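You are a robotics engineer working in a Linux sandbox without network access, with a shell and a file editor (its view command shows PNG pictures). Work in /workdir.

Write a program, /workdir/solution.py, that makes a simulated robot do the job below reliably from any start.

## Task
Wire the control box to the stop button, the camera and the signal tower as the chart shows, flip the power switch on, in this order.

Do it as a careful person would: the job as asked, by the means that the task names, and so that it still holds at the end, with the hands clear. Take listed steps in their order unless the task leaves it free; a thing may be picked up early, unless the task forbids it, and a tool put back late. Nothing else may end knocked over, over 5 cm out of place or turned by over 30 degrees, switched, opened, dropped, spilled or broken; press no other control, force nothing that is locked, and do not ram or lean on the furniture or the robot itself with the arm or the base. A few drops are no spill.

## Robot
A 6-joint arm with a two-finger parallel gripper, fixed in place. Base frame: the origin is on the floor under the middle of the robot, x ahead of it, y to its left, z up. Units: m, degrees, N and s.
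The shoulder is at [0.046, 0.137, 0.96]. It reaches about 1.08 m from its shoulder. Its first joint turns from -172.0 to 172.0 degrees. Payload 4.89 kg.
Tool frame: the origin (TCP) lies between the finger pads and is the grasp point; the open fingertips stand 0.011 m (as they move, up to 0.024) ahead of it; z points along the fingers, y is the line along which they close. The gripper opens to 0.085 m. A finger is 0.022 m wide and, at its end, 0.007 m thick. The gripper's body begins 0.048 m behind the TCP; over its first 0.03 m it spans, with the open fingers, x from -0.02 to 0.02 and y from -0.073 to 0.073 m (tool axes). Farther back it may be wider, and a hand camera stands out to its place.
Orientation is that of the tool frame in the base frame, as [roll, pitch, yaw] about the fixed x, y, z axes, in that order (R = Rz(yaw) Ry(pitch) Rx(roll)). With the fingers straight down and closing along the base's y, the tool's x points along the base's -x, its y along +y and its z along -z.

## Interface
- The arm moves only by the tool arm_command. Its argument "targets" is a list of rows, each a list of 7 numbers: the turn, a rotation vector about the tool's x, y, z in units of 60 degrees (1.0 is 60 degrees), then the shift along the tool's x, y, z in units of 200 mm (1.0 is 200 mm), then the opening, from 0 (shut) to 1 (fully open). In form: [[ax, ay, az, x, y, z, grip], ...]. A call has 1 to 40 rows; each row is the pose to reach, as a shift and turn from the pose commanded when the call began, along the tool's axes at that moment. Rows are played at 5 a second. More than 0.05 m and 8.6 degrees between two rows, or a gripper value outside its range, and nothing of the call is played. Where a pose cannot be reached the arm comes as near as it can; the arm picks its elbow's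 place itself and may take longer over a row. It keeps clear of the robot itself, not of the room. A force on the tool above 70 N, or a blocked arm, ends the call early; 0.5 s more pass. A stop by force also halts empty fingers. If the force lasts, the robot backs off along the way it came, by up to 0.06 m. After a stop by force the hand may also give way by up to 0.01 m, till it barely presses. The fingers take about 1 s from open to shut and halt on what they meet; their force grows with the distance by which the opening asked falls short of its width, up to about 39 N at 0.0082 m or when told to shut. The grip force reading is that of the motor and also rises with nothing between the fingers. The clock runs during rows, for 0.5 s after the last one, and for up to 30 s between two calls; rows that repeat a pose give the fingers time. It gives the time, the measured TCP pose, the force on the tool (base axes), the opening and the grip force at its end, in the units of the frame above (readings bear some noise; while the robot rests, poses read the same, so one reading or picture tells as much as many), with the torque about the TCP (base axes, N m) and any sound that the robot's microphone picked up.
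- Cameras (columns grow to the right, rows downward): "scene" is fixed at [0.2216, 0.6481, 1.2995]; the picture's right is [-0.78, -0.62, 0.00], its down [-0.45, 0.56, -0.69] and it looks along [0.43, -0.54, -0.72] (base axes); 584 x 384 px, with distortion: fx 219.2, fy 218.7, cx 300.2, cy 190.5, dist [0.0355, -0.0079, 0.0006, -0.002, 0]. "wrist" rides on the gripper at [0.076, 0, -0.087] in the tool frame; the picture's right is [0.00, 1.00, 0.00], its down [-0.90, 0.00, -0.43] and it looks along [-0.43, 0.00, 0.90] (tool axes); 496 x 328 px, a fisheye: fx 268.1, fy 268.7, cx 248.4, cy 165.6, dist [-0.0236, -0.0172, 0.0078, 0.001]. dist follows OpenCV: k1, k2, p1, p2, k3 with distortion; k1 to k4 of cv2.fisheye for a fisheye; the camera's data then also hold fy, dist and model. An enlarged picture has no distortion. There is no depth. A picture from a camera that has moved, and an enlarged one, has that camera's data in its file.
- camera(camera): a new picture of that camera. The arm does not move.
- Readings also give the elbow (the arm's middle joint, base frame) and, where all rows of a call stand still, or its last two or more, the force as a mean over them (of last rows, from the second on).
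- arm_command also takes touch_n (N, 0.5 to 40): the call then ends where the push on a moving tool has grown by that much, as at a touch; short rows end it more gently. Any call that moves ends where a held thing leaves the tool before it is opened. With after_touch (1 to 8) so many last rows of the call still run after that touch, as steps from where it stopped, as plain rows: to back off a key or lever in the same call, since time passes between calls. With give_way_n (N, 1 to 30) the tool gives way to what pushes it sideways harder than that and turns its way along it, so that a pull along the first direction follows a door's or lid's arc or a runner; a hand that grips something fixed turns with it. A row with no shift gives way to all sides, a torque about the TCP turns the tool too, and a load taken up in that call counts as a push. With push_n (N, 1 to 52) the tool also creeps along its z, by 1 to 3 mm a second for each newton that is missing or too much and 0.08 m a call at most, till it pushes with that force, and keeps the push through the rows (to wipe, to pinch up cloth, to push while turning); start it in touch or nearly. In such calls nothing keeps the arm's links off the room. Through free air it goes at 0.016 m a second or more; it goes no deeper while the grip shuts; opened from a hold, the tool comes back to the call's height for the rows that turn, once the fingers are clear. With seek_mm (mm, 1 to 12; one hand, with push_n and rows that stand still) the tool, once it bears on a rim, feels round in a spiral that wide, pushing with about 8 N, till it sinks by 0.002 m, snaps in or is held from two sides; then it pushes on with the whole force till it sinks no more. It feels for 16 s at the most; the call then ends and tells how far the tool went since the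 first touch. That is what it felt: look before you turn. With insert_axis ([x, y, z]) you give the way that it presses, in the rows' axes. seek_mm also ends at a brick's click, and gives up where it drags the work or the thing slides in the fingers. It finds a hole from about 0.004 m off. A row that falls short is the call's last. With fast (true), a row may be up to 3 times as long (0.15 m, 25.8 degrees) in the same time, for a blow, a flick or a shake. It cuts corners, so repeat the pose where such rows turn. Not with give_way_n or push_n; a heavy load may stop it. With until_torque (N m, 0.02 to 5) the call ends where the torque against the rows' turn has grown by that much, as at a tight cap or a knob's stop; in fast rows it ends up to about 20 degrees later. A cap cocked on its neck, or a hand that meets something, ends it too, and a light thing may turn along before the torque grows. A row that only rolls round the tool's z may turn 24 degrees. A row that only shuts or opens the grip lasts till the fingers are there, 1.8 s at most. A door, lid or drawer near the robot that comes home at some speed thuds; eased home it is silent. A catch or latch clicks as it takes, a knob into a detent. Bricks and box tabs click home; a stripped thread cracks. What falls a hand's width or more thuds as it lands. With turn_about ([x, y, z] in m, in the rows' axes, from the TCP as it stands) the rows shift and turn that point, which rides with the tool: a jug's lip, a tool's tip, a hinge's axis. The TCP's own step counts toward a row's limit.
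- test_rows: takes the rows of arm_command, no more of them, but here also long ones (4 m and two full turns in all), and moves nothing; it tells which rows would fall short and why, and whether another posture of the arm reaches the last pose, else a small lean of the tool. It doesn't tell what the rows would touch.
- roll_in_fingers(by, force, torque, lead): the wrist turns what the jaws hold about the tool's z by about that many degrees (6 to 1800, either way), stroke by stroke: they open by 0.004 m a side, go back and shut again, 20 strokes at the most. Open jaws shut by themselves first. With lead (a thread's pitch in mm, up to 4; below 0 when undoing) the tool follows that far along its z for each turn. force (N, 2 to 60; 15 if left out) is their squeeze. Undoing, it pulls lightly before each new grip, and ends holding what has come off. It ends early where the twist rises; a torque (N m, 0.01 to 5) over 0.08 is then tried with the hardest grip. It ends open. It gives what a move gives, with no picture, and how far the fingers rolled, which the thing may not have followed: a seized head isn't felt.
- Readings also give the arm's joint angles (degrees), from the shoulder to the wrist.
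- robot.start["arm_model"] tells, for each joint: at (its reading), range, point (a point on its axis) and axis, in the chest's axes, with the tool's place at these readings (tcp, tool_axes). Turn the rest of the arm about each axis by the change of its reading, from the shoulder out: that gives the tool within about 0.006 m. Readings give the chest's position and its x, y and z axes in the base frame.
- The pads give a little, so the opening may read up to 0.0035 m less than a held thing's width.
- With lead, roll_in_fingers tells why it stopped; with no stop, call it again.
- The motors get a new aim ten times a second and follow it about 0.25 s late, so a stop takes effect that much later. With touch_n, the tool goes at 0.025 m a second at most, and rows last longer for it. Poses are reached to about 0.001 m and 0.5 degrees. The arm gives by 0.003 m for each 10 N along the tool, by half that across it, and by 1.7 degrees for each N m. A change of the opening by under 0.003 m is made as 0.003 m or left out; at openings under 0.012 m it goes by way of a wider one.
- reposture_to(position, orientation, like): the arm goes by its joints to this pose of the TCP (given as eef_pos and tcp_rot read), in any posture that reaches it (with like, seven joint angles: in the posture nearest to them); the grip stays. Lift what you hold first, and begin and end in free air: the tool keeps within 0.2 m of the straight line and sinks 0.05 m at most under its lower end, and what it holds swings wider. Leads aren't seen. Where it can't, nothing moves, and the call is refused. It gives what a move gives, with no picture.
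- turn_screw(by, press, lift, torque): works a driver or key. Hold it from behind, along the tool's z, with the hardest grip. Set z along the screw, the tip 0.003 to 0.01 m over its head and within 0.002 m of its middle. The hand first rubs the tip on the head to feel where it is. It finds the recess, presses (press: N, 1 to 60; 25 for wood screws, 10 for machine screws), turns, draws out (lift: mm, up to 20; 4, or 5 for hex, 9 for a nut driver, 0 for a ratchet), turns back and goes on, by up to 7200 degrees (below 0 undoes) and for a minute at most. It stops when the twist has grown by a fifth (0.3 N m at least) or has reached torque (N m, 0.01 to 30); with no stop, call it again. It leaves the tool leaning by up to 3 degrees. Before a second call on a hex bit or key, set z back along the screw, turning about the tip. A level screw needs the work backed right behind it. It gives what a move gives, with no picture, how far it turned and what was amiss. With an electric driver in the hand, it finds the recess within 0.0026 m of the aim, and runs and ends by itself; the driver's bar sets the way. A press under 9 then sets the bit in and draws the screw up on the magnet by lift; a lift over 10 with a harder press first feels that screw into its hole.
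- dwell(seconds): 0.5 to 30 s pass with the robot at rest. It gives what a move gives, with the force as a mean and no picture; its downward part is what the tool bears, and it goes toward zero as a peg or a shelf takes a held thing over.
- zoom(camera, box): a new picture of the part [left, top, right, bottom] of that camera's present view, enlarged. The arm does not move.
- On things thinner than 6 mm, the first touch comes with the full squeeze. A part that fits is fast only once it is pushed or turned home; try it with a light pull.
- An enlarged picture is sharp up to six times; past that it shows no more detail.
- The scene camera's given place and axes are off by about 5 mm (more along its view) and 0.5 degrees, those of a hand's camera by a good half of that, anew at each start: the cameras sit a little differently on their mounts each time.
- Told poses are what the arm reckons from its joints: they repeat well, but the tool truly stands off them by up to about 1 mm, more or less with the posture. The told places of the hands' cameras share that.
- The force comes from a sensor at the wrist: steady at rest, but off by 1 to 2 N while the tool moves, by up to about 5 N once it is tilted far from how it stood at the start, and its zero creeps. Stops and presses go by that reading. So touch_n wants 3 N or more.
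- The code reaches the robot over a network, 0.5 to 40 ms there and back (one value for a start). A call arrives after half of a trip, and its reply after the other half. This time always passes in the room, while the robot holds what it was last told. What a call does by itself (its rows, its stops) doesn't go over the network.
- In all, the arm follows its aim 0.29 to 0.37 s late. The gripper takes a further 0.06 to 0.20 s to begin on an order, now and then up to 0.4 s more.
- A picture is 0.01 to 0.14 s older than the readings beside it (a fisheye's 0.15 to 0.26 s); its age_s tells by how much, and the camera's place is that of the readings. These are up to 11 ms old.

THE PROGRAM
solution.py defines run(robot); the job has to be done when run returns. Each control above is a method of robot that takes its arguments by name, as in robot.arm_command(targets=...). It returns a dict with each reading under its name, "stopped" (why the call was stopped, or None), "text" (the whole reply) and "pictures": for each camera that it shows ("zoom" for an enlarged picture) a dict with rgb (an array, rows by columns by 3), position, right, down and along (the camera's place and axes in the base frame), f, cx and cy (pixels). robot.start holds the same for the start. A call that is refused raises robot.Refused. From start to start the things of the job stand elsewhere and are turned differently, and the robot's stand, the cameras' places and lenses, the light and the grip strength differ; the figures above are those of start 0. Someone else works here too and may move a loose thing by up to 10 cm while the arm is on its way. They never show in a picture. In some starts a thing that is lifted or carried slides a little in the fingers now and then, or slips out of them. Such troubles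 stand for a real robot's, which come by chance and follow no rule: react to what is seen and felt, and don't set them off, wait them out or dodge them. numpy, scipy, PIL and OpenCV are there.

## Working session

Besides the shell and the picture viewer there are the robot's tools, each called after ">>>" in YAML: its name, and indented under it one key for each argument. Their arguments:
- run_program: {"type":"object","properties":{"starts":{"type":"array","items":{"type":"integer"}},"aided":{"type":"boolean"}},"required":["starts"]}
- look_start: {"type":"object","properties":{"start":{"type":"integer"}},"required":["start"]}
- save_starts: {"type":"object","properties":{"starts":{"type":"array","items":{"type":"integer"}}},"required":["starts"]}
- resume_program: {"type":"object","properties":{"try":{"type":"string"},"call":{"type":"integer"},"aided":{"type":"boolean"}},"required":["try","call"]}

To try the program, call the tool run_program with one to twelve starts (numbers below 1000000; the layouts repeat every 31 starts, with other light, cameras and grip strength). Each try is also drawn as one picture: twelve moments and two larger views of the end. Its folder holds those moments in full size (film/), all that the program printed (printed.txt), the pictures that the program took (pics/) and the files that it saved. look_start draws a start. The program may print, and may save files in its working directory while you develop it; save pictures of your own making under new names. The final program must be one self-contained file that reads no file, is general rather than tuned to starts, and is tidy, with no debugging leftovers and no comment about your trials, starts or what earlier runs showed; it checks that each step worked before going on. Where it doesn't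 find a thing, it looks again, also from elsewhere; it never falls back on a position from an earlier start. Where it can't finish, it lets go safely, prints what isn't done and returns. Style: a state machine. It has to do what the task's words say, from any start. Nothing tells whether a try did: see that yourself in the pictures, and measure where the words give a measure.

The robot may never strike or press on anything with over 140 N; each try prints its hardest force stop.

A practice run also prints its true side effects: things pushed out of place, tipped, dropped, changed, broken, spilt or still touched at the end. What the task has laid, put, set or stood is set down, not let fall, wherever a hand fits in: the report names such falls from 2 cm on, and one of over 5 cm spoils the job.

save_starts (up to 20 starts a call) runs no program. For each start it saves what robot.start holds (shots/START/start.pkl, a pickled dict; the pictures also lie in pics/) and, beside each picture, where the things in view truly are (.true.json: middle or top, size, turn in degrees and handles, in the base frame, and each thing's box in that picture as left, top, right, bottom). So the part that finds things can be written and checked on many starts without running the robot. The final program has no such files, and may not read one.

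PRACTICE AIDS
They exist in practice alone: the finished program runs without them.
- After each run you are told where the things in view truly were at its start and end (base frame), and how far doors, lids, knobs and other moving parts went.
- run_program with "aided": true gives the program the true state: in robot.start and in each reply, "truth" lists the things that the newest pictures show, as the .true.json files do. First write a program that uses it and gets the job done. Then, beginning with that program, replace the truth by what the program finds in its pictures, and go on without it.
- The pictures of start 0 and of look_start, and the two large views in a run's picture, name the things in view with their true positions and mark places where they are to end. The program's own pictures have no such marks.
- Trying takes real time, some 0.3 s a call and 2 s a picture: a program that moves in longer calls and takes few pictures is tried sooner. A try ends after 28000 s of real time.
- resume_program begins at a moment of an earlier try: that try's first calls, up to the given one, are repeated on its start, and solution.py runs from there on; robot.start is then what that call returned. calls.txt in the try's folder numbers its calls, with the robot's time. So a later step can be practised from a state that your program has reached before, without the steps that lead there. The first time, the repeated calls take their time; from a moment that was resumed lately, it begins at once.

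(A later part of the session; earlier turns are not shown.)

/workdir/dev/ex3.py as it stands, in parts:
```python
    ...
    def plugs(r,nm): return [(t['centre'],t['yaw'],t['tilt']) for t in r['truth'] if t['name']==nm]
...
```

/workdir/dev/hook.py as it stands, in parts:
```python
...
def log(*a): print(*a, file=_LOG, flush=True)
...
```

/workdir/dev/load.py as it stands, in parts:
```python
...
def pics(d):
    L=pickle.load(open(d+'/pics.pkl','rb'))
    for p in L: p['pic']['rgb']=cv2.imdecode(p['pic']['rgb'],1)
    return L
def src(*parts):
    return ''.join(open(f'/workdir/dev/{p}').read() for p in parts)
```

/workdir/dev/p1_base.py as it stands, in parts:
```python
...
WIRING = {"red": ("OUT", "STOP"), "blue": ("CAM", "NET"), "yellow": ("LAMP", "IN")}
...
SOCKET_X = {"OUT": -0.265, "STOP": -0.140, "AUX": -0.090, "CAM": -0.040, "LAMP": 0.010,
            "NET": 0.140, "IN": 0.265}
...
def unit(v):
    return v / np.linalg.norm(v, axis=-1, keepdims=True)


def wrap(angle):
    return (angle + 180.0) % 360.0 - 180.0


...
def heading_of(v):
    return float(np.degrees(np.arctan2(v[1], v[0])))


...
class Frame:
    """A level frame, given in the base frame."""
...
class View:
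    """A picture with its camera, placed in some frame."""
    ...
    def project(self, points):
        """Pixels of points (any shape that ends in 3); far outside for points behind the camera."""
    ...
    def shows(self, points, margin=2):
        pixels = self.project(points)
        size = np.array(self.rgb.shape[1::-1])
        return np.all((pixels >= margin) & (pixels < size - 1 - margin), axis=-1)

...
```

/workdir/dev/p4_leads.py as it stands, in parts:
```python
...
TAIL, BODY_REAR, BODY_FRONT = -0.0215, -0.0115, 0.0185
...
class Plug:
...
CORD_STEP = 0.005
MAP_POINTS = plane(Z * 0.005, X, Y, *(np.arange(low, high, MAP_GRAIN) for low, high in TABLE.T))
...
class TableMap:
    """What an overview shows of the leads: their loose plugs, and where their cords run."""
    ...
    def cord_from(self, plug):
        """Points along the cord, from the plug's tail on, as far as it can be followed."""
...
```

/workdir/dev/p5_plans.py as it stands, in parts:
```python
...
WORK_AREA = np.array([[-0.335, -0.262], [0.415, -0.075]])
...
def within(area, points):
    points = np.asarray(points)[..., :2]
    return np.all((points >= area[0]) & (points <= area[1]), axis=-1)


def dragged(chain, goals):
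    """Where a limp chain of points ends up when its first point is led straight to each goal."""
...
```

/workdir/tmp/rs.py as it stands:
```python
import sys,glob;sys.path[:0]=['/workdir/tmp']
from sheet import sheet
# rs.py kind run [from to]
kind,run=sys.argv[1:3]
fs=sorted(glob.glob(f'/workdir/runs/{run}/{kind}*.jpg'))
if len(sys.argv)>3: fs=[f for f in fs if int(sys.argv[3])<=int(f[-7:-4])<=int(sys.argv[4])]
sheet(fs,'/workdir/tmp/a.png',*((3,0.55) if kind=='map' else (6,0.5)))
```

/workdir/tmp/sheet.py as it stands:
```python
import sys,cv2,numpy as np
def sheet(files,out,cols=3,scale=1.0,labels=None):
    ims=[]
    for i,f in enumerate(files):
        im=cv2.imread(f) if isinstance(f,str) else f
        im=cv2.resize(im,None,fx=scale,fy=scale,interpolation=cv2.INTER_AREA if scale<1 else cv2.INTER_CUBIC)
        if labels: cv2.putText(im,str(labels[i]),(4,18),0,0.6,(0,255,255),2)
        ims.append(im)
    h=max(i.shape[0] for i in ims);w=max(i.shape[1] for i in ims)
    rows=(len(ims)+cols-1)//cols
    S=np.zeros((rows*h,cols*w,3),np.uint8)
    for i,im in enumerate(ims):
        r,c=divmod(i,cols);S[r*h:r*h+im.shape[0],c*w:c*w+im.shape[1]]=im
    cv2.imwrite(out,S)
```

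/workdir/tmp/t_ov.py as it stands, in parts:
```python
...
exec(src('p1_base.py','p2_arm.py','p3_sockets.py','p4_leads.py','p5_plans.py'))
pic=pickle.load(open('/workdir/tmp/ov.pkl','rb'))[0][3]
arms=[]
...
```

```bash
cd /workdir; grep -E 'map|tug|SETBACK' runs/022_start36/log.txt | head -40; python3 tmp/rs.py map 022_start36 0 6
```

```text
   map [] {'red': [(-287, -65, -170), (64, -21, 0)], 'blue': [(-177, -27, 160), (210, -143, -19)], 'yellow': [(-279, -165, -170), (170, -35, 9)]}
   map [] {'red': [(-287, -65, -170), (64, -21, 0)], 'blue': [(-177, -27, 160), (210, -143, -19)], 'yellow': [(-279, -165, -170), (170, -35, 9)]}
   tug yellow [ 0.107 -0.056  0.024] [ 0.057 -0.142  0.024]
   map [] {'red': [(-287, -65, -170), (64, -21, 0)], 'blue': [(-177, -27, 160), (210, -143, -19)], 'yellow': [(-307, -173, -149), (120, -111, 19)]}
   map [] {'red': [(-289, -65, -170), (64, -21, 0)], 'blue': [(-177, -27, 160), (210, -143, -19)], 'yellow': [(-69, -189, 170), (394, -241, 0)]}
   map [] {'red': [(-289, -65, -170), (64, -21, 0)], 'blue': [(-49, -71, 160), (340, -159, 0)], 'yellow': [(-69, -189, 170), (394, -241, 0)]}
   tug red [-0.194 -0.047  0.024] [-0.28  -0.097  0.024]
   map [] {'red': [(-366, -107, 180), (-25, -37, 9)], 'blue': [(-49, -71, 160), (342, -159, 0)], 'yellow': [(-69, -189, 170), (396, -241, -10)]}
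   tug red [-0.106 -0.068  0.024] [-0.228 -0.138  0.024]
   map [] {'red': [(-197, -115, 0)], 'blue': [(-47, -73, 160), (340, -159, 0)], 'yellow': [(-69, -189, 170), (394, -241, 0)]}
SETBACK choose a red plug is not in sight
   map [] {'red': [(-197, -113, 0)], 'blue': [(-47, -73, 160), (342, -159, 0)], 'yellow': [(-67, -189, 170), (396, -239, 0)]}
SETBACK choose a red plug is not in sight
   map [] {'red': [(-201, -113, 0)], 'blue': [(-51, -71, 160), (338, -159, 0)], 'yellow': [(-71, -187, 170), (392, -239, 0)]}
   map ['OUT'] {'red': [(-305, -41, 59)], 'blue': [(-49, -71, 160), (340, -159, 0)], 'yellow': [(-69, -189, 170), (394, -241, 0)]}
SETBACK hover_over_plug the red plug is not where it was seen
   map ['OUT'] {'red': [(-305, -43, 50)], 'blue': [(-49, -73, 160), (340, -159, 0)], 'yellow': [(-69, -189, 170), (394, -241, 0)]}
SETBACK hover_over_plug the red plug is not where it was seen
   map ['OUT'] {'red': [(-307, -47, 50)], 'blue': [(-47, -73, 160), (342, -159, 0)], 'yellow': [(-69, -189, 170), (394, -241, 0)]}
   tug red [-0.337 -0.084  0.024] [-0.302 -0.145  0.024]
SETBACK pull_cord the fingers came down on something
   map ['OUT'] {'red': [(-303, -41, 59)], 'blue': [(-49, -73, 160), (340, -159, 0)], 'yellow': [(-69, -189, 170), (394, -241, 0)]}
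   tug red [-0.33  -0.08   0.024] [-0.295 -0.141  0.024]
SETBACK pull_cord the fingers did not get the red cord
   map ['OUT'] {'red': [(-303, -43, 59)], 'blue': [(-49, -71, 160), (340, -159, 0)], 'yellow': [(-69, -189, 170), (394, -241, 0)]}
   tug red [-0.34  -0.092  0.026] [-0.305 -0.152  0.026]
SETBACK pull_cord the fingers came down on something
   map ['OUT'] {'red': [(-303, -43, 59)], 'blue': [(-49, -71, 160), (340, -159, 0)], 'yellow': [(-69, -189, 170), (394, -241, 0)]}
   tug red [-0.345 -0.096  0.024] [-0.31  -0.157  0.024]
SETBACK pull_cord the fingers came down on something
   map ['OUT'] {'red': [(-303, -43, 59)], 'blue': [(-49, -73, 160), (340, -159, 0)], 'yellow': [(-69, -189, 170), (394, -241, 0)]}
   tug red [-0.352 -0.102  0.024] [-0.266 -0.152  0.024]
SETBACK look_over something holds the hand back
   map ['OUT'] {'red': [(-350, -115, -130)], 'blue': [(-49, -73, 160), (340, -159, 0)], 'yellow': [(-69, -189, 170), (394, -241, 0)]}
SETBACK hover_over_plug the red plug is not where it was seen
   map ['OUT'] {'red': [(-356, -117, -140)], 'blue': [(-49, -71, 160), (340, -159, 0)], 'yellow': [(-69, -189, 170), (392, -239, 0)]}
SETBACK hover_over_plug the red plug is not where it was seen
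   map ['OUT'] {'red': [(-350, -115, -130)], 'blue': [(-49, -71, 160), (342, -159, 0)], 'yellow': [(-69, -189, 170), (396, -241, -10)]}
   tug red [-0.317 -0.075  0.026] [-0.256 -0.11   0.026]
SETBACK pull_cord the fingers did not get the red cordTraceback (most recent call last):
  File "/workdir/tmp/rs.py", line 7, in <module>
    sheet(fs,'/workdir/tmp/a.png',*((3,0.55) if kind=='map' else (6,0.5)))
    ~~~~~^^^^^^^^^^^^^^^^^^^^^^^^^^^^^^^^^^^^^^^^^^^^^^^^^^^^^^^^^^^^^^^^^
  File "/workdir/tmp/sheet.py", line 9, in sheet
    h=max(i.shape[0] for i in ims);w=max(i.shape[1] for i in ims)
ValueError: max() iterable argument is empty
```

```bash
cd /workdir; ls runs/022_start36/map* | head -12; python3 tmp/rs.py map 022_start36 0 190; cp tmp/a.png tmp/b.png;  ls runs/022_start44/map* | head -12
```

```text
runs/022_start36/map018.jpg
runs/022_start36/map023.jpg
runs/022_start36/map037.jpg
runs/022_start36/map053.jpg
runs/022_start36/map069.jpg
runs/022_start36/map083.jpg
runs/022_start36/map097.jpg
runs/022_start36/map100.jpg
runs/022_start36/map103.jpg
runs/022_start36/map130.jpg
runs/022_start36/map138.jpg
runs/022_start36/map146.jpg
runs/022_start44/map018.jpg
runs/022_start44/map023.jpg
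runs/022_start44/map040.jpg
runs/022_start44/map067.jpg
runs/022_start44/map093.jpg
runs/022_start44/map109.jpg
runs/022_start44/map123.jpg
runs/022_start44/map139.jpg
runs/022_start44/map155.jpg
runs/022_start44/map169.jpg
runs/022_start44/map179.jpg
runs/022_start44/map189.jpg
```

View /workdir/tmp/b.png

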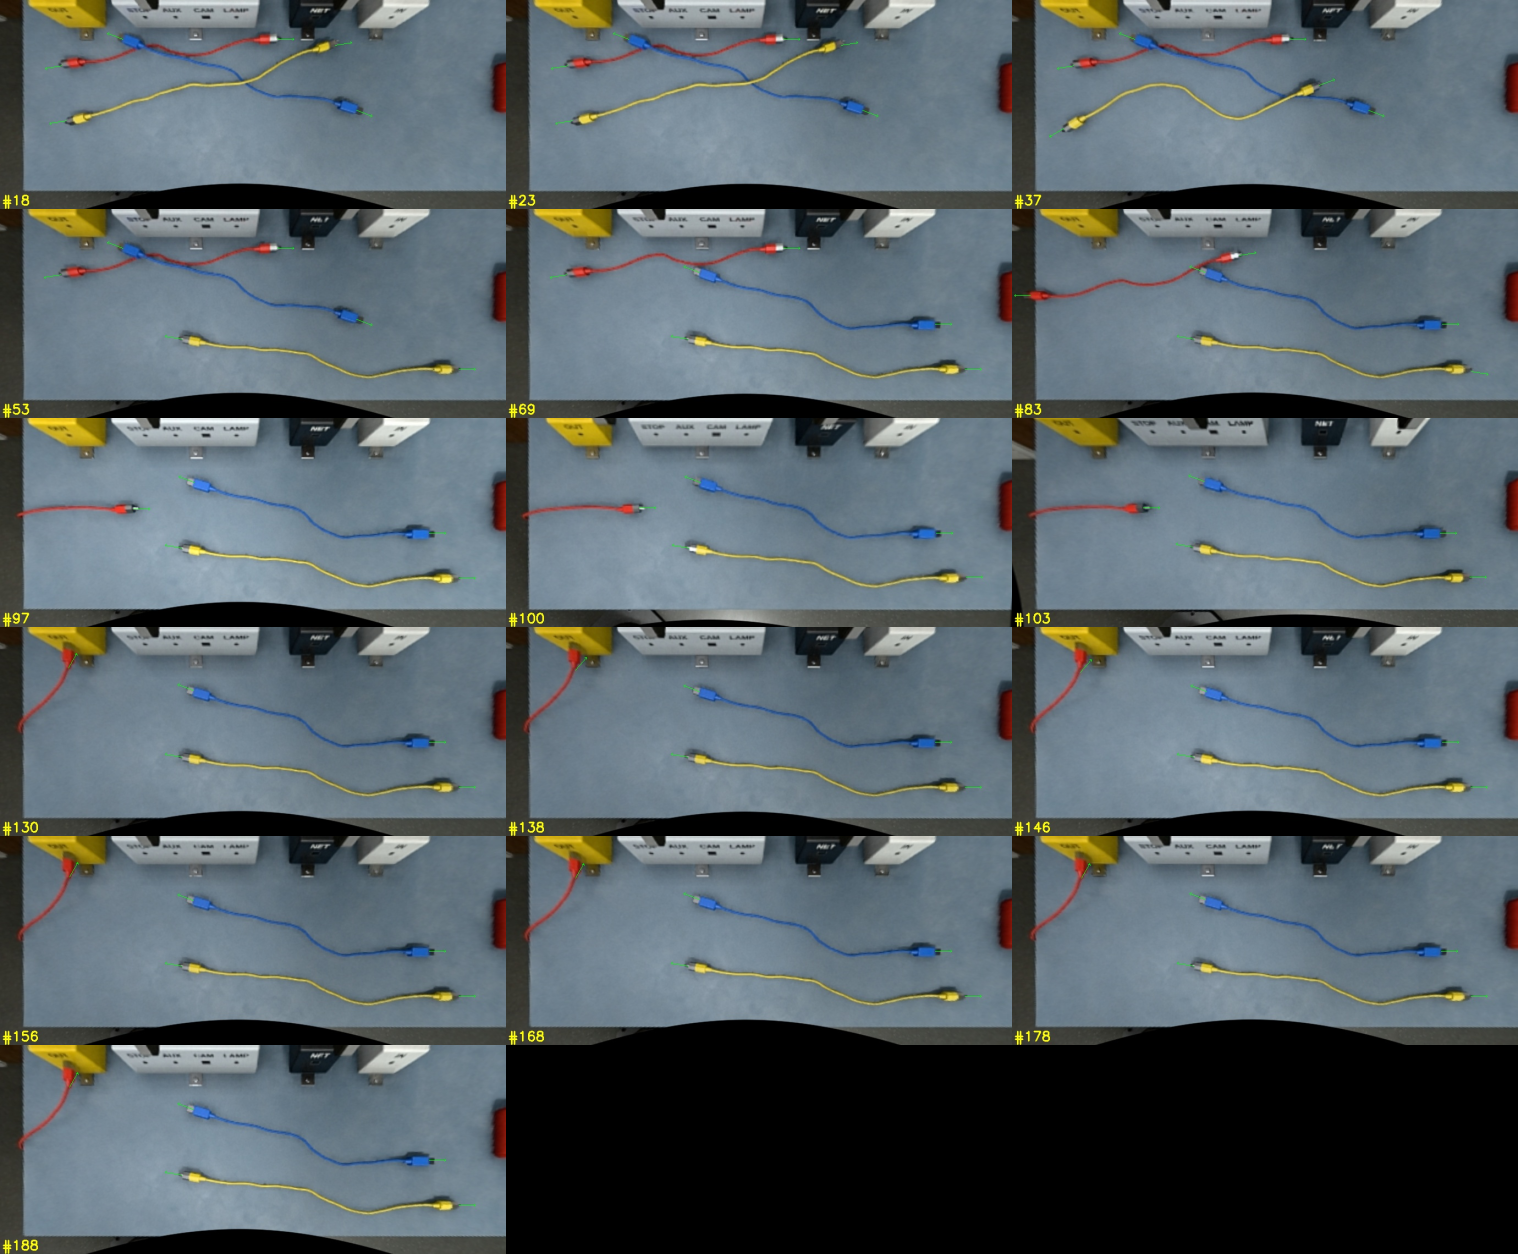

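```bash
cd /workdir; grep -E 'map|tug|SETBACK' runs/022_start44/log.txt | cut -c1-190 | head -48; python3 tmp/rs.py map 022_start44 0 240
```

```text
   map [] {'red': [(-203, -113, 180), (152, -95, 0)], 'blue': [(-239, -195, 180), (164, -183, 0)], 'yellow': [(-71, -217, -170), (394, -167, 9)]}
   map [] {'red': [(-203, -113, 180), (152, -95, 0)], 'blue': [(-239, -195, 180), (164, -183, 0)], 'yellow': [(-71, -219, -170), (394, -169, 0)]}
   map [] {'red': [(-203, -113, 180), (152, -95, 0)], 'blue': [(-61, -189, 180), (338, -127, 9)], 'yellow': [(-69, -211, -170), (394, -165, 9)]}
   map ['OUT'] {'red': [(20, -127, 9)], 'blue': [(-61, -189, 180), (338, -127, 9)], 'yellow': [(-69, -211, -170), (394, -165, 9)]}
   map ['OUT', 'STOP'] {'red': [], 'blue': [(-59, -189, 180), (338, -127, 9)], 'yellow': [(-67, -211, -170), (396, -165, 9)]}
   map ['OUT', 'STOP'] {'red': [], 'blue': [(-55, -189, 180), (336, -133, 19)], 'yellow': [(-63, -211, -170), (394, -243, -10)]}
   tug yellow [ 0.099 -0.179  0.024] [ 0.029 -0.179  0.024]
   map ['OUT', 'STOP'] {'red': [], 'blue': [(-125, -189, 180), (276, -147, 9)], 'yellow': [(-131, -227, -160), (328, -219, -19)]}
   map ['OUT', 'STOP'] {'red': [], 'blue': [(-115, -191, 180), (278, -149, 19)], 'yellow': [(-71, -215, 180), (394, -241, -10)]}
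   map ['OUT', 'STOP'] {'red': [], 'blue': [(-59, -191, 180), (342, -159, 9)], 'yellow': [(-63, -213, -170), (392, -243, -10)]}
   tug yellow [ 0.049 -0.186  0.024] [ 0.189 -0.186  0.024]
   map ['OUT', 'STOP'] {'red': [], 'blue': [(78, -193, 180), (446, -127, 40)], 'yellow': [(78, -213, -170)]}
   tug blue [ 0.125 -0.194  0.024] [ 0.025 -0.194  0.024]
SETBACK pull_cord the fingers came down on something
   map ['OUT', 'STOP'] {'red': [], 'blue': [(78, -193, 180), (446, -127, 40)], 'yellow': [(78, -213, -170)]}
   tug blue [ 0.124 -0.195  0.024] [ 0.174 -0.108  0.024]
SETBACK pull_cord the fingers came down on something
   map ['OUT', 'STOP'] {'red': [], 'blue': [(78, -193, 180), (446, -127, 40)], 'yellow': [(76, -215, -170)]}
   tug blue [ 0.138 -0.193  0.026] [ 0.188 -0.106  0.026]
SETBACK pull_cord the fingers came down on something
   map ['OUT', 'STOP'] {'red': [], 'blue': [(78, -193, 180), (446, -127, 40)], 'yellow': [(76, -215, -170)]}
   tug blue [ 0.138 -0.193  0.026] [ 0.188 -0.106  0.026]
SETBACK pull_cord the fingers came down on something
   map ['OUT', 'STOP'] {'red': [], 'blue': [(78, -193, 180), (446, -127, 40)], 'yellow': [(76, -215, -170)]}
SETBACK plan_grasp there is no room to take the blue lead
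   map ['OUT', 'STOP'] {'red': [], 'blue': [(80, -193, 180), (446, -127, 40)], 'yellow': [(76, -215, -170)]}
   tug blue [ 0.126 -0.195  0.024] [ 0.126 -0.125  0.024]
SETBACK pull_cord the fingers came down on something
   map ['OUT', 'STOP'] {'red': [], 'blue': [(78, -193, 180), (446, -127, 40)], 'yellow': [(74, -217, -170)]}
   tug blue [ 0.124 -0.195  0.024] [ 0.124 -0.125  0.024]
SETBACK pull_cord the fingers came down on something
   map ['OUT', 'STOP'] {'red': [], 'blue': [(78, -193, 180), (446, -127, 40)], 'yellow': [(74, -219, -170)]}
   tug blue [ 0.138 -0.194  0.026] [ 0.038 -0.194  0.026]
SETBACK pull_cord the fingers came down on something
   map ['OUT', 'STOP'] {'red': [], 'blue': [(78, -193, 180), (446, -127, 40)], 'yellow': [(74, -219, -170)]}
   tug blue [ 0.144 -0.193  0.024] [ 0.144 -0.093  0.024]
SETBACK pull_cord the fingers came down on something
   map ['OUT', 'STOP'] {'red': [], 'blue': [(78, -193, 180), (446, -127, 40)], 'yellow': [(72, -221, -170)]}
   tug blue [ 0.154 -0.191  0.024] [ 0.154 -0.091  0.024]
SETBACK pull_cord the fingers came down on something
   map ['OUT', 'STOP'] {'red': [], 'blue': [(78, -193, 180), (446, -127, 40)], 'yellow': [(72, -221, -170)]}
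   tug blue [ 0.157 -0.191  0.026] [ 0.157 -0.091  0.026]
SETBACK pull_cord the fingers came down on something
   map ['OUT', 'STOP'] {'red': [], 'blue': [(78, -193, 180), (446, -127, 40)], 'yellow': [(72, -219, -170)]}
   tug blue [ 0.168 -0.19   0.026] [ 0.168 -0.09   0.026]
   map ['OUT', 'STOP'] {'red': [], 'blue': [(78, -105, -170), (444, -129, 19)], 'yellow': [(82, -139, -149)]}
   tug blue [ 0.124 -0.097  0.024] [ 0.174 -0.184  0.024]
SETBACK pull_cord the fingers came down on something
```

View /workdir/tmp/a.png

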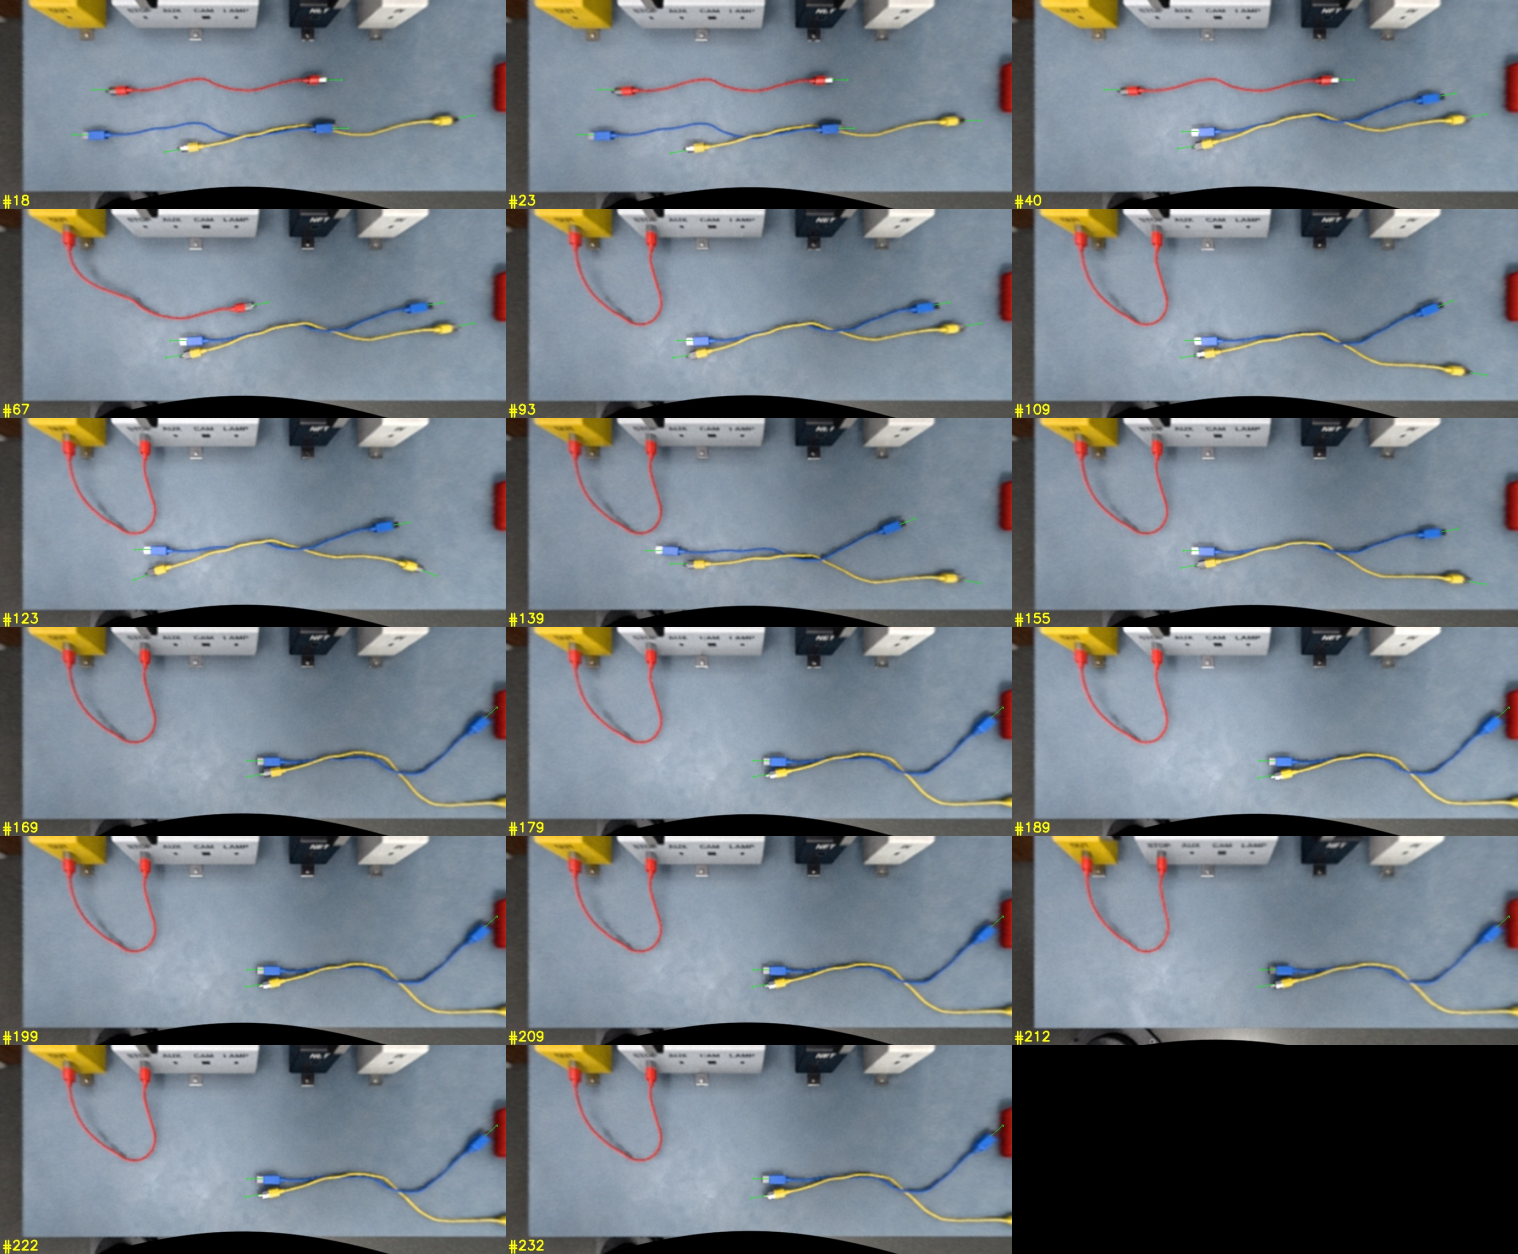

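```bash
cd /workdir; cat dev/load.py; cat > tmp/ov_data.py <<'EOF'
# collects overview pictures -> tmp/ov.pkl: (run, n, survey, picture, seated names, log lines up to the next map)
import sys,re,ast;sys.path[:0]=['/workdir/dev','/workdir/tmp']
from load import *
out=[]
for d in sorted(glob.glob('/workdir/runs/0[1-9][0-9]_*')):
    if int(d.split('/')[-1][:3])<13 or not all(os.path.exists(d+f) for f in ('/pics.pkl','/sv.pkl','/log.txt')): continue
    sv=pickle.load(open(d+'/sv.pkl','rb'))
    P={p['n']:p for p in pics(d) if p['cam']=='wrist'}
    last=None; cur=None
    for l in open(d+'/log.txt').read().splitlines():
        m=re.match(r'#(\d+) camera',l)
        if m: last=int(m.group(1))
        if l.startswith('   map ') and last in P:
            seated=ast.literal_eval(l[7:l.index(']')+1])
            if cur and cur[0]==d.split('/')[-1] and cur[1]==last: out.pop()
            cur=[d.split('/')[-1],last,sv,P[last]['pic'],seated,[]]; out.append(cur)
        elif cur is not None and not l.startswith('#'): cur[5].append(l)
pickle.dump(out,open('/workdir/tmp/ov.pkl','wb')); print(len(out))
EOF
time python3 tmp/ov_data.py; nproc
```

```text
import pickle,cv2,glob,os,numpy as np
def pics(d):
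    L=pickle.load(open(d+'/pics.pkl','rb'))
    for p in L: p['pic']['rgb']=cv2.imdecode(p['pic']['rgb'],1)
    return L
def src(*parts):
    return ''.join(open(f'/workdir/dev/{p}').read() for p in parts)
852
2
real	0m17.044s
user	0m14.259s
sys	0m2.227s
```

```bash
cd /workdir; cat > tmp/t_pairs.py <<'EOF'
# before/after pairs of tugs and lays -> tmp/pairs.pkl
import sys,re,time;sys.path[:0]=['/workdir/dev','/workdir/tmp']
from load import *
exec(src('p1_base.py','p2_arm.py','p3_sockets.py','p4_leads.py','p5_plans.py','p6_job.py'))
log=lambda *a:None
D=pickle.load(open('/workdir/tmp/ov.pkl','rb'))
def table(e):
    d,n,(o,yaw,m),pic,seated,_=e
    view=View(pic,Frame(o,yaw),m)
    bare = MAP_POINTS[within(WORK_AREA, MAP_POINTS) & view.shows(MAP_POINTS)]
    neutral = np.median(view.rgb[tuple(np.int32(view.project(bare)).T[::-1])], axis=0)
    S={s:Plug.seated([c for c in WIRING if s in WIRING[c]][0],np.array([SOCKET_X[s],0,0.04])) for s in seated}
    return TableMap(view,neutral,S)
out=[];cache={}
def T(i):
    if i not in cache: cache.clear() if len(cache)>3 else 0; cache[i]=table(D[i])
    return cache[i]
for i in range(len(D)-1):
    a,b=D[i],D[i+1]
    if a[0]!=b[0]: continue
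    L=a[5]
    if any('SETBACK' in l or 'FAULT' in l for l in L): continue
    tug=[l for l in L if l.startswith('   tug')]
    if not tug and 'STATE lay_plug' not in L: continue
    A,B=T(i),T(i+1)
    if tug:
        c=tug[0].split()[1]; p,g=[np.array(x.split(),float) for x in re.findall(r'\[([^\]]*)\]',tug[0])]
        if len(A.plugs[c])!=len(B.plugs[c]): continue
        for x,y in zip(A.plugs[c],B.plugs[c]): out.append(('tug',a[0],a[1],c,p*[1,1,0],g*[1,1,0],A.cord_from(x),x.position,x.heading,y.position,y.heading))
    else:
        f=[l for l in L if l.startswith('   fit')][-1]; c=f.split()[1]; p=np.array(re.findall(r'\[([^\]]*)\]',f)[0].split(),float)/1e3
        if len(A.plugs[c])!=2 or len(B.plugs[c])!=2: continue
        k=int(np.argmin([np.linalg.norm(x.position-p) for x in A.plugs[c]])); x,y=A.plugs[c][1-k],B.plugs[c][1-k]
        out.append(('lay',a[0],a[1],c,A.plugs[c][k].position*[1,1,0],B.plugs[c][k].position*[1,1,0],A.cord_from(x),x.position,x.heading,y.position,y.heading))
pickle.dump(out,open('/workdir/tmp/pairs.pkl','wb'));print(len(out),sum(o[0]=='tug' for o in out))
EOF
time python3 tmp/t_pairs.py
```

```text
Traceback (most recent call last):
  File "/workdir/tmp/t_pairs.py", line 27, in <module>
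    c=tug[0].split()[1]; p,g=[np.array(x.split(),float) for x in re.findall(r'\[([^\]]*)\]',tug[0])]
                              ~~~~~~~~^^^^^^^^^^^^^^^^^
ValueError: could not convert string to float: '-0.03345142,'

real	0m2.936s
user	0m2.761s
sys	0m0.306s
```

```bash
cd /workdir; grep -h '^   tug' runs/01[4-7]*/log.txt | awk 'NR%8==1' | cut -c1-250 | head -5
```

```text
   tug yellow [ 0.103 -0.178  0.024] [ 0.063 -0.178  0.024]
   tug blue [ 0.029 -0.116  0.024] [ 0.049 -0.081  0.024]
   tug yellow [ 0.291 -0.096  0.026] [ 0.241 -0.183  0.026]
   tug yellow [ 0.107 -0.055  0.024] [ 0.057 -0.142  0.024]
```

```bash
cd /workdir; grep -h '^   tug' runs/01[3-9]*/log.txt | grep -m2 ','| cut -c1-400; sed -i "s/np.array(x.split(),float) for x in re.findall(r'\\\\\[(\[^\\\\\]\]\*)\\\\\]',tug\[0\])\]/np.array(x.replace(',',' ').split(),float) for x in re.findall(r'\\\\[([^\\\\]]*)\\\\]',tug[0])[:2]]/" tmp/t_pairs.py; sed -i "s/    if tug:/    if tug and 'array' in tug[0]: continue\n    if tug:/" tmp/t_pairs.py; time python3 tmp/t_pairs.py
```

```text
   tug Tug(colour='red', grasp=Grasp(pose=Pose(position=array([-0.03345142, -0.11604763,  0.024     ]), heading=2.7493564550467275, tilt=0.0, lean=0.0), opening=0.016), goal=Pose(position=array([-0.18067574, -0.20104763,  0.024     ]), heading=2.7493564550467275, tilt=0.0, lean=0.0))
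   tug Tug(colour='red', grasp=Grasp(pose=Pose(position=array([-0.16377979, -0.22994909,  0.024     ]), heading=26.89368827279706, tilt=0.0, lean=0.0), opening=0.016), goal=Pose(position=array([-0.20708106, -0.25494909,  0.024     ]), heading=26.89368827279706, tilt=0.0, lean=0.0))
229 101
real	6m25.993s
user	6m10.440s
sys	0m0.525s
```

```bash
cd /workdir; cat > tmp/t_model.py <<'EOF'
import sys,re,time;sys.path[:0]=['/workdir/dev','/workdir/tmp']
from load import *
exec(src('p1_base.py','p2_arm.py','p3_sockets.py','p4_leads.py','p5_plans.py'))
P=pickle.load(open('/workdir/tmp/pairs.pkl','rb'))
def pred(o,L0,L1,pushk):
    kind,d,n,c,p,g,cord,x,h,y,h2=o
    index=np.argmin(np.linalg.norm((cord-p)[:,:2],axis=1))
    chain=np.vstack([p,cord[index:1:-4][1:],cord[0],x])*[1,1,0]
    ends=dragged(chain,g[None])[0,-2:]
    away=unit(chain[-1]-chain[0]); push=(g-p)@away; length=np.linalg.norm(chain[-1]-chain[0])
    if push>0.0: ends=chain[-2:]+pushk*push*away
    share=np.interp(length,(L0,L1),(1,0)) if L1>0 else 0
    ends=share*(chain[-2:]+g-p)+(1-share)*ends
    return ends,push,length
for L0,L1,pk in [(0,0,1),(0.05,0.15,1),(0.05,0.2,1),(0.05,0.25,1),(0.08,0.2,1),(0.03,0.2,1),(0.03,0.3,1),(0.05,0.2,0.7)]:
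    R=[]
    for o in P:
        e,push,length=pred(o,L0,L1,pk)
        R.append((np.linalg.norm((e[1]-o[9])[:2]),abs(wrap(heading_of(e[1]-e[0])-o[10])),push,length,o[0]=='tug'))
    R=np.array(R)
    s=f'{L0} {L1} {pk}: '
    for name,m in (('short',R[:,3]<0.11),('mid',(R[:,3]>=0.11)&(R[:,3]<0.22)),('longpull',(R[:,3]>=0.22)&(R[:,2]<=0)),('longpush',(R[:,3]>=0.22)&(R[:,2]>0))):
        s+=f'{name}({m.sum()}) {np.median(R[m,0])*1e3:.0f}/{np.percentile(R[m,0],90)*1e3:.0f}mm {np.median(R[m,1]):.0f}/{np.percentile(R[m,1],90):.0f}d | '
    print(s)
for o in P:
    e,push,length=pred(o,0.05,0.2,1)
    err=np.linalg.norm((e[1]-o[9])[:2])
    if err>0.035: print(o[0],o[1],o[2],o[3],'len',round(length,2),'push',round(push,3),'pinch',np.round(o[4][:2],2),np.round((o[5]-o[4])[:2],3),'pred',np.round((e[1]-o[7])[:2],3),'real',np.round((o[9]-o[7])[:2],3))
EOF
python3 tmp/t_model.py
```

```text
0 0 1: short(31) 25/49mm 20/44d | mid(28) 23/68mm 11/32d | longpull(94) 11/46mm 8/17d | longpush(76) 17/43mm 10/35d | 
0.05 0.15 1: short(31) 4/18mm 6/19d | mid(28) 23/54mm 10/36d | longpull(94) 11/46mm 8/17d | longpush(76) 17/43mm 10/35d | 
0.05 0.2 1: short(31) 5/18mm 4/20d | mid(28) 15/28mm 10/39d | longpull(94) 11/46mm 8/17d | longpush(76) 17/43mm 10/35d | 
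0.05 0.25 1: short(31) 6/18mm 5/20d | mid(28) 8/18mm 10/40d | longpull(94) 11/46mm 8/17d | longpush(76) 17/45mm 10/35d | 
0.08 0.2 1: short(31) 6/18mm 6/20d | mid(28) 11/21mm 10/40d | longpull(94) 11/46mm 8/17d | longpush(76) 17/43mm 10/35d | 
0.03 0.2 1: short(31) 6/18mm 7/19d | mid(28) 17/33mm 10/39d | longpull(94) 11/46mm 8/17d | longpush(76) 17/43mm 10/35d | 
0.03 0.3 1: short(31) 5/18mm 5/20d | mid(28) 9/24mm 10/40d | longpull(94) 11/46mm 8/17d | longpush(76) 17/45mm 10/35d | 
0.05 0.2 0.7: short(31) 5/18mm 4/20d | mid(28) 15/27mm 10/39d | longpull(94) 11/46mm 8/17d | longpush(76) 11/24mm 10/35d | 
lay 015_start15 97 yellow len 0.47 push 0.02 pinch [ 0.36 -0.05] [ 0.038 -0.194] pred [-0.019 -0.006] real [0.026 0.006]
lay 015_start27 18 yellow len 0.47 push -0.164 pinch [ 0.19 -0.09] [ 0.2   -0.146] pred [0.214 0.054] real [0.196 0.008]
lay 015_start29 167 yellow len 0.44 push -0.023 pinch [-0.04 -0.17] [-0.034 -0.072] pred [-0.054 -0.001] real [-0.004 -0.002]
lay 015_start4 97 yellow len 0.46 push -0.0 pinch [-0.06 -0.16] [-0.014 -0.082] pred [-0.039  0.001] real [-0.004  0.   ]
tug 015_start5 18 yellow len 0.4 push 0.072 pinch [ 0.11 -0.06] [-0.05  -0.087] pred [-0.069 -0.02 ] real [-0.03  -0.006]
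lay 015_start5 34 yellow len 0.43 push -0.255 pinch [ 0.12 -0.11] [ 0.276 -0.132] pred [0.25  0.035] real [ 0.238 -0.018]
lay 016_start22 20 yellow len 0.47 push -0.177 pinch [ 0.17 -0.06] [ 0.218 -0.184] pred [0.247 0.052] real [ 0.222 -0.002]
lay 016_start9 18 yellow len 0.47 push -0.199 pinch [ 0.18 -0.11] [ 0.218 -0.13 ] pred [0.231 0.035] real [ 0.22  -0.002]
tug 017_start25 18 red len 0.22 push 0.088 pinch [-0.21 -0.02] [ 0.07  -0.121] pred [ 0.087 -0.013] real [0.04  0.002]
lay 017_start29 61 blue len 0.39 push 0.147 pinch [-0.22 -0.05] [ 0.142 -0.08 ] pred [ 0.147 -0.011] real [0.064 0.006]
tug 017_start5 18 yellow len 0.4 push 0.072 pinch [ 0.11 -0.06] [-0.05  -0.087] pred [-0.069 -0.02 ] real [-0.034 -0.006]
lay 017_start5 34 yellow len 0.44 push -0.255 pinch [ 0.12 -0.11] [ 0.276 -0.132] pred [0.252 0.035] real [ 0.246 -0.018]
tug 017_start5 90 blue len 0.24 push 0.106 pinch [-0.01 -0.07] [ 0.07  -0.121] pred [ 0.1   -0.036] real [ 0.062 -0.006]
lay 019_start15 195 yellow len 0.47 push 0.022 pinch [ 0.36 -0.04] [ 0.038 -0.2  ] pred [-0.021 -0.007] real [0.026 0.004]
lay 019_start19 182 yellow len 0.42 push -0.084 pinch [ 0.06 -0.12] [-0.134 -0.13 ] pred [-0.136 -0.003] real [-0.066  0.012]
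lay 019_start29 57 blue len 0.38 push 0.075 pinch [-0.14 -0.06] [ 0.07  -0.074] pred [ 0.075 -0.006] real [0.034 0.002]
tug 019_start5 18 yellow len 0.4 push 0.071 pinch [ 0.1  -0.06] [-0.05  -0.086] pred [-0.069 -0.019] real [-0.028 -0.008]
lay 019_start5 37 yellow len 0.43 push -0.259 pinch [ 0.12 -0.11] [ 0.28 -0.13] pred [0.251 0.04 ] real [ 0.24  -0.014]
tug 019_start5 101 blue len 0.23 push 0.113 pinch [-0.01 -0.07] [ 0.07  -0.121] pred [ 0.103 -0.045] real [ 0.078 -0.01 ]
tug 022_start34 54 red len 0.19 push 0.078 pinch [ 0.01 -0.06] [ 0.07  -0.122] pred [ 0.077 -0.014] real [ 0.03 -0.02]
tug 022_start36 18 yellow len 0.4 push 0.072 pinch [ 0.11 -0.06] [-0.05  -0.086] pred [-0.069 -0.02 ] real [-0.028 -0.008]
lay 022_start36 37 yellow len 0.43 push -0.253 pinch [ 0.12 -0.11] [ 0.274 -0.13 ] pred [0.247 0.042] real [ 0.238 -0.016]
lay 022_start40 18 yellow len 0.47 push -0.196 pinch [ 0.18 -0.11] [ 0.216 -0.13 ] pred [0.229 0.035] real [ 0.22  -0.002]
tug 022_start42 40 red len 0.27 push 0.087 pinch [-0.04 -0.06] [-0.07  -0.121] pred [-0.086 -0.013] real [-0.052  0.   ]
tug 022_start44 390 yellow len 0.35 push 0.066 pinch [ 0.37 -0.22] [-0.07  0.  ] pred [-0.062  0.022] real [-0.022  0.006]
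lay 022_start44 408 yellow len 0.42 push -0.031 pinch [ 0.01 -0.1 ] [-0.092 -0.152] pred [-0.121  0.042] real [-0.042  0.016]
tug 022_start46 106 yellow len 0.38 push 0.136 pinch [ 0.27 -0.07] [-0.121 -0.07 ] pred [-0.13  -0.039] real [-0.032 -0.024]
tug 022_start46 106 yellow len 0.09 push -0.136 pinch [ 0.27 -0.07] [-0.121 -0.07 ] pred [-0.123 -0.065] real [-0.07 -0.07]
lay 022_start46 120 yellow len 0.42 push -0.076 pinch [ 0.29 -0.12] [ 0.106 -0.128] pred [0.109 0.081] real [0.052 0.008]
tug 022_start55 109 blue len 0.27 push 0.065 pinch [ 0.08 -0.03] [ 0.07  -0.121] pred [0.064 0.003] real [0.018 0.004]
tug 022_start56 121 blue len 0.34 push 0.075 pinch [ 0.25 -0.06] [-0.05  -0.087] pred [-0.071 -0.024] real [-0.034 -0.004]
lay 022_start56 135 blue len 0.37 push -0.075 pinch [ 0.26 -0.13] [ 0.08  -0.034] pred [0.057 0.036] real [0.05 0.  ]
```

```bash
cd /workdir; cat > tmp/t_model2.py <<'EOF'
import sys,re,time;sys.path[:0]=['/workdir/dev','/workdir/tmp']
from load import *
exec(src('p1_base.py','p2_arm.py','p3_sockets.py','p4_leads.py','p5_plans.py'))
P=pickle.load(open('/workdir/tmp/pairs.pkl','rb'))
def pred(o,L0,L1,slack,give,hk):
    kind,d,n,c,p,g,cord,x,h,y,h2=o
    x=x*[1,1,0]
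    index=np.argmin(np.linalg.norm((cord-p)[:,:2],axis=1))
    arc=index*CORD_STEP-TAIL+np.linalg.norm((cord[index]-p)[:2])
    span=np.linalg.norm(x-p); now=np.linalg.norm(x-g)
    kept=np.clip(now,span-give*span,span+slack*max(0,arc-span))
    far=g+kept*unit(x-g)
    share=np.interp(span,(L0,L1),(1,0))
    e=share*(x+g-p)+(1-share)*far
    dh=wrap(heading_of(e-g)-heading_of(x-p))*hk
    return e,h+dh,(g-p)@unit(x-p),span
for a in [(0.05,0.25,0,0,0),(0.05,0.25,0,0,0.5),(0.05,0.25,0,0,1),(0.05,0.25,0.5,0,0),(0.05,0.25,1,0,0),(0.05,0.3,0.5,0,0),(0.08,0.25,0.5,0,0),(0.08,0.3,0.5,0,0),(0.05,0.25,0.5,0.03,0)]:
    R=[]
    for o in P:
        e,h,push,length=pred(o,*a)
        R.append((np.linalg.norm((e-o[9])[:2]),abs(wrap(h-o[10])),push,length,o[0]=='tug'))
    R=np.array(R)
    s=f'{a}: '
    for name,m in (('short',R[:,3]<0.11),('mid',(R[:,3]>=0.11)&(R[:,3]<0.22)),('longpull',(R[:,3]>=0.22)&(R[:,2]<=0)),('longpush',(R[:,3]>=0.22)&(R[:,2]>0))):
        s+=f'{name}({m.sum()}) {np.median(R[m,0])*1e3:.0f}/{np.percentile(R[m,0],90)*1e3:.0f}mm {np.median(R[m,1]):.0f}/{np.percentile(R[m,1],90):.0f}d | '
    print(s)
for o in P:
    e,h,push,length=pred(o,0.05,0.3,0.5,0,0)
    err=np.linalg.norm((e-o[9])[:2])
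    if err>0.035: print(o[0],o[1],o[2],o[3],'len',round(length,2),'push',round(push,3),'pinch',np.round(o[4][:2],2),np.round((o[5]-o[4])[:2],3),'pred',np.round((e-o[7])[:2],3),'real',np.round((o[9]-o[7])[:2],3))
EOF
python3 tmp/t_model2.py
```

```text
(0.05, 0.25, 0, 0, 0): short(31) 4/18mm 10/20d | mid(28) 9/23mm 15/40d | longpull(94) 9/27mm 10/20d | longpush(76) 9/34mm 10/35d | 
(0.05, 0.25, 0, 0, 0.5): short(31) 4/18mm 6/11d | mid(28) 9/23mm 11/27d | longpull(94) 9/27mm 7/19d | longpush(76) 9/34mm 10/25d | 
(0.05, 0.25, 0, 0, 1): short(31) 4/18mm 4/11d | mid(28) 9/23mm 7/17d | longpull(94) 9/27mm 5/18d | longpush(76) 9/34mm 9/25d | 
(0.05, 0.25, 0.5, 0, 0): short(31) 4/18mm 10/20d | mid(28) 9/23mm 15/40d | longpull(94) 11/21mm 10/20d | longpush(76) 9/34mm 10/35d | 
(0.05, 0.25, 1, 0, 0): short(31) 4/18mm 10/20d | mid(28) 9/23mm 15/40d | longpull(94) 12/21mm 10/20d | longpush(76) 9/34mm 10/35d | 
(0.05, 0.3, 0.5, 0, 0): short(31) 5/18mm 10/20d | mid(28) 14/28mm 15/40d | longpull(94) 11/21mm 10/20d | longpush(76) 9/32mm 10/35d | 
(0.08, 0.25, 0.5, 0, 0): short(31) 6/19mm 10/20d | mid(28) 13/28mm 15/40d | longpull(94) 11/21mm 10/20d | longpush(76) 9/32mm 10/35d | 
(0.08, 0.3, 0.5, 0, 0): short(31) 6/21mm 10/20d | mid(28) 17/33mm 15/40d | longpull(94) 11/21mm 10/20d | longpush(76) 9/32mm 10/35d | 
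(0.05, 0.25, 0.5, 0.03, 0): short(31) 4/18mm 10/20d | mid(28) 9/23mm 15/40d | longpull(94) 11/21mm 10/20d | longpush(76) 7/25mm 10/35d | 
lay 017_start29 61 blue len 0.39 push 0.147 pinch [-0.22 -0.05] [ 0.142 -0.08 ] pred [0.135 0.029] real [0.064 0.006]
tug 019_start5 18 yellow len 0.4 push 0.071 pinch [ 0.1  -0.06] [-0.05  -0.086] pred [-0.064 -0.004] real [-0.028 -0.008]
tug 022_start36 18 yellow len 0.4 push 0.072 pinch [ 0.11 -0.06] [-0.05  -0.086] pred [-0.064 -0.005] real [-0.028 -0.008]
tug 022_start44 390 yellow len 0.35 push 0.066 pinch [ 0.37 -0.22] [-0.07  0.  ] pred [-0.059  0.027] real [-0.022  0.006]
tug 022_start46 106 yellow len 0.38 push 0.136 pinch [ 0.27 -0.07] [-0.121 -0.07 ] pred [-0.132 -0.022] real [-0.032 -0.024]
tug 022_start46 106 yellow len 0.09 push -0.136 pinch [ 0.27 -0.07] [-0.121 -0.07 ] pred [-0.121 -0.068] real [-0.07 -0.07]
```

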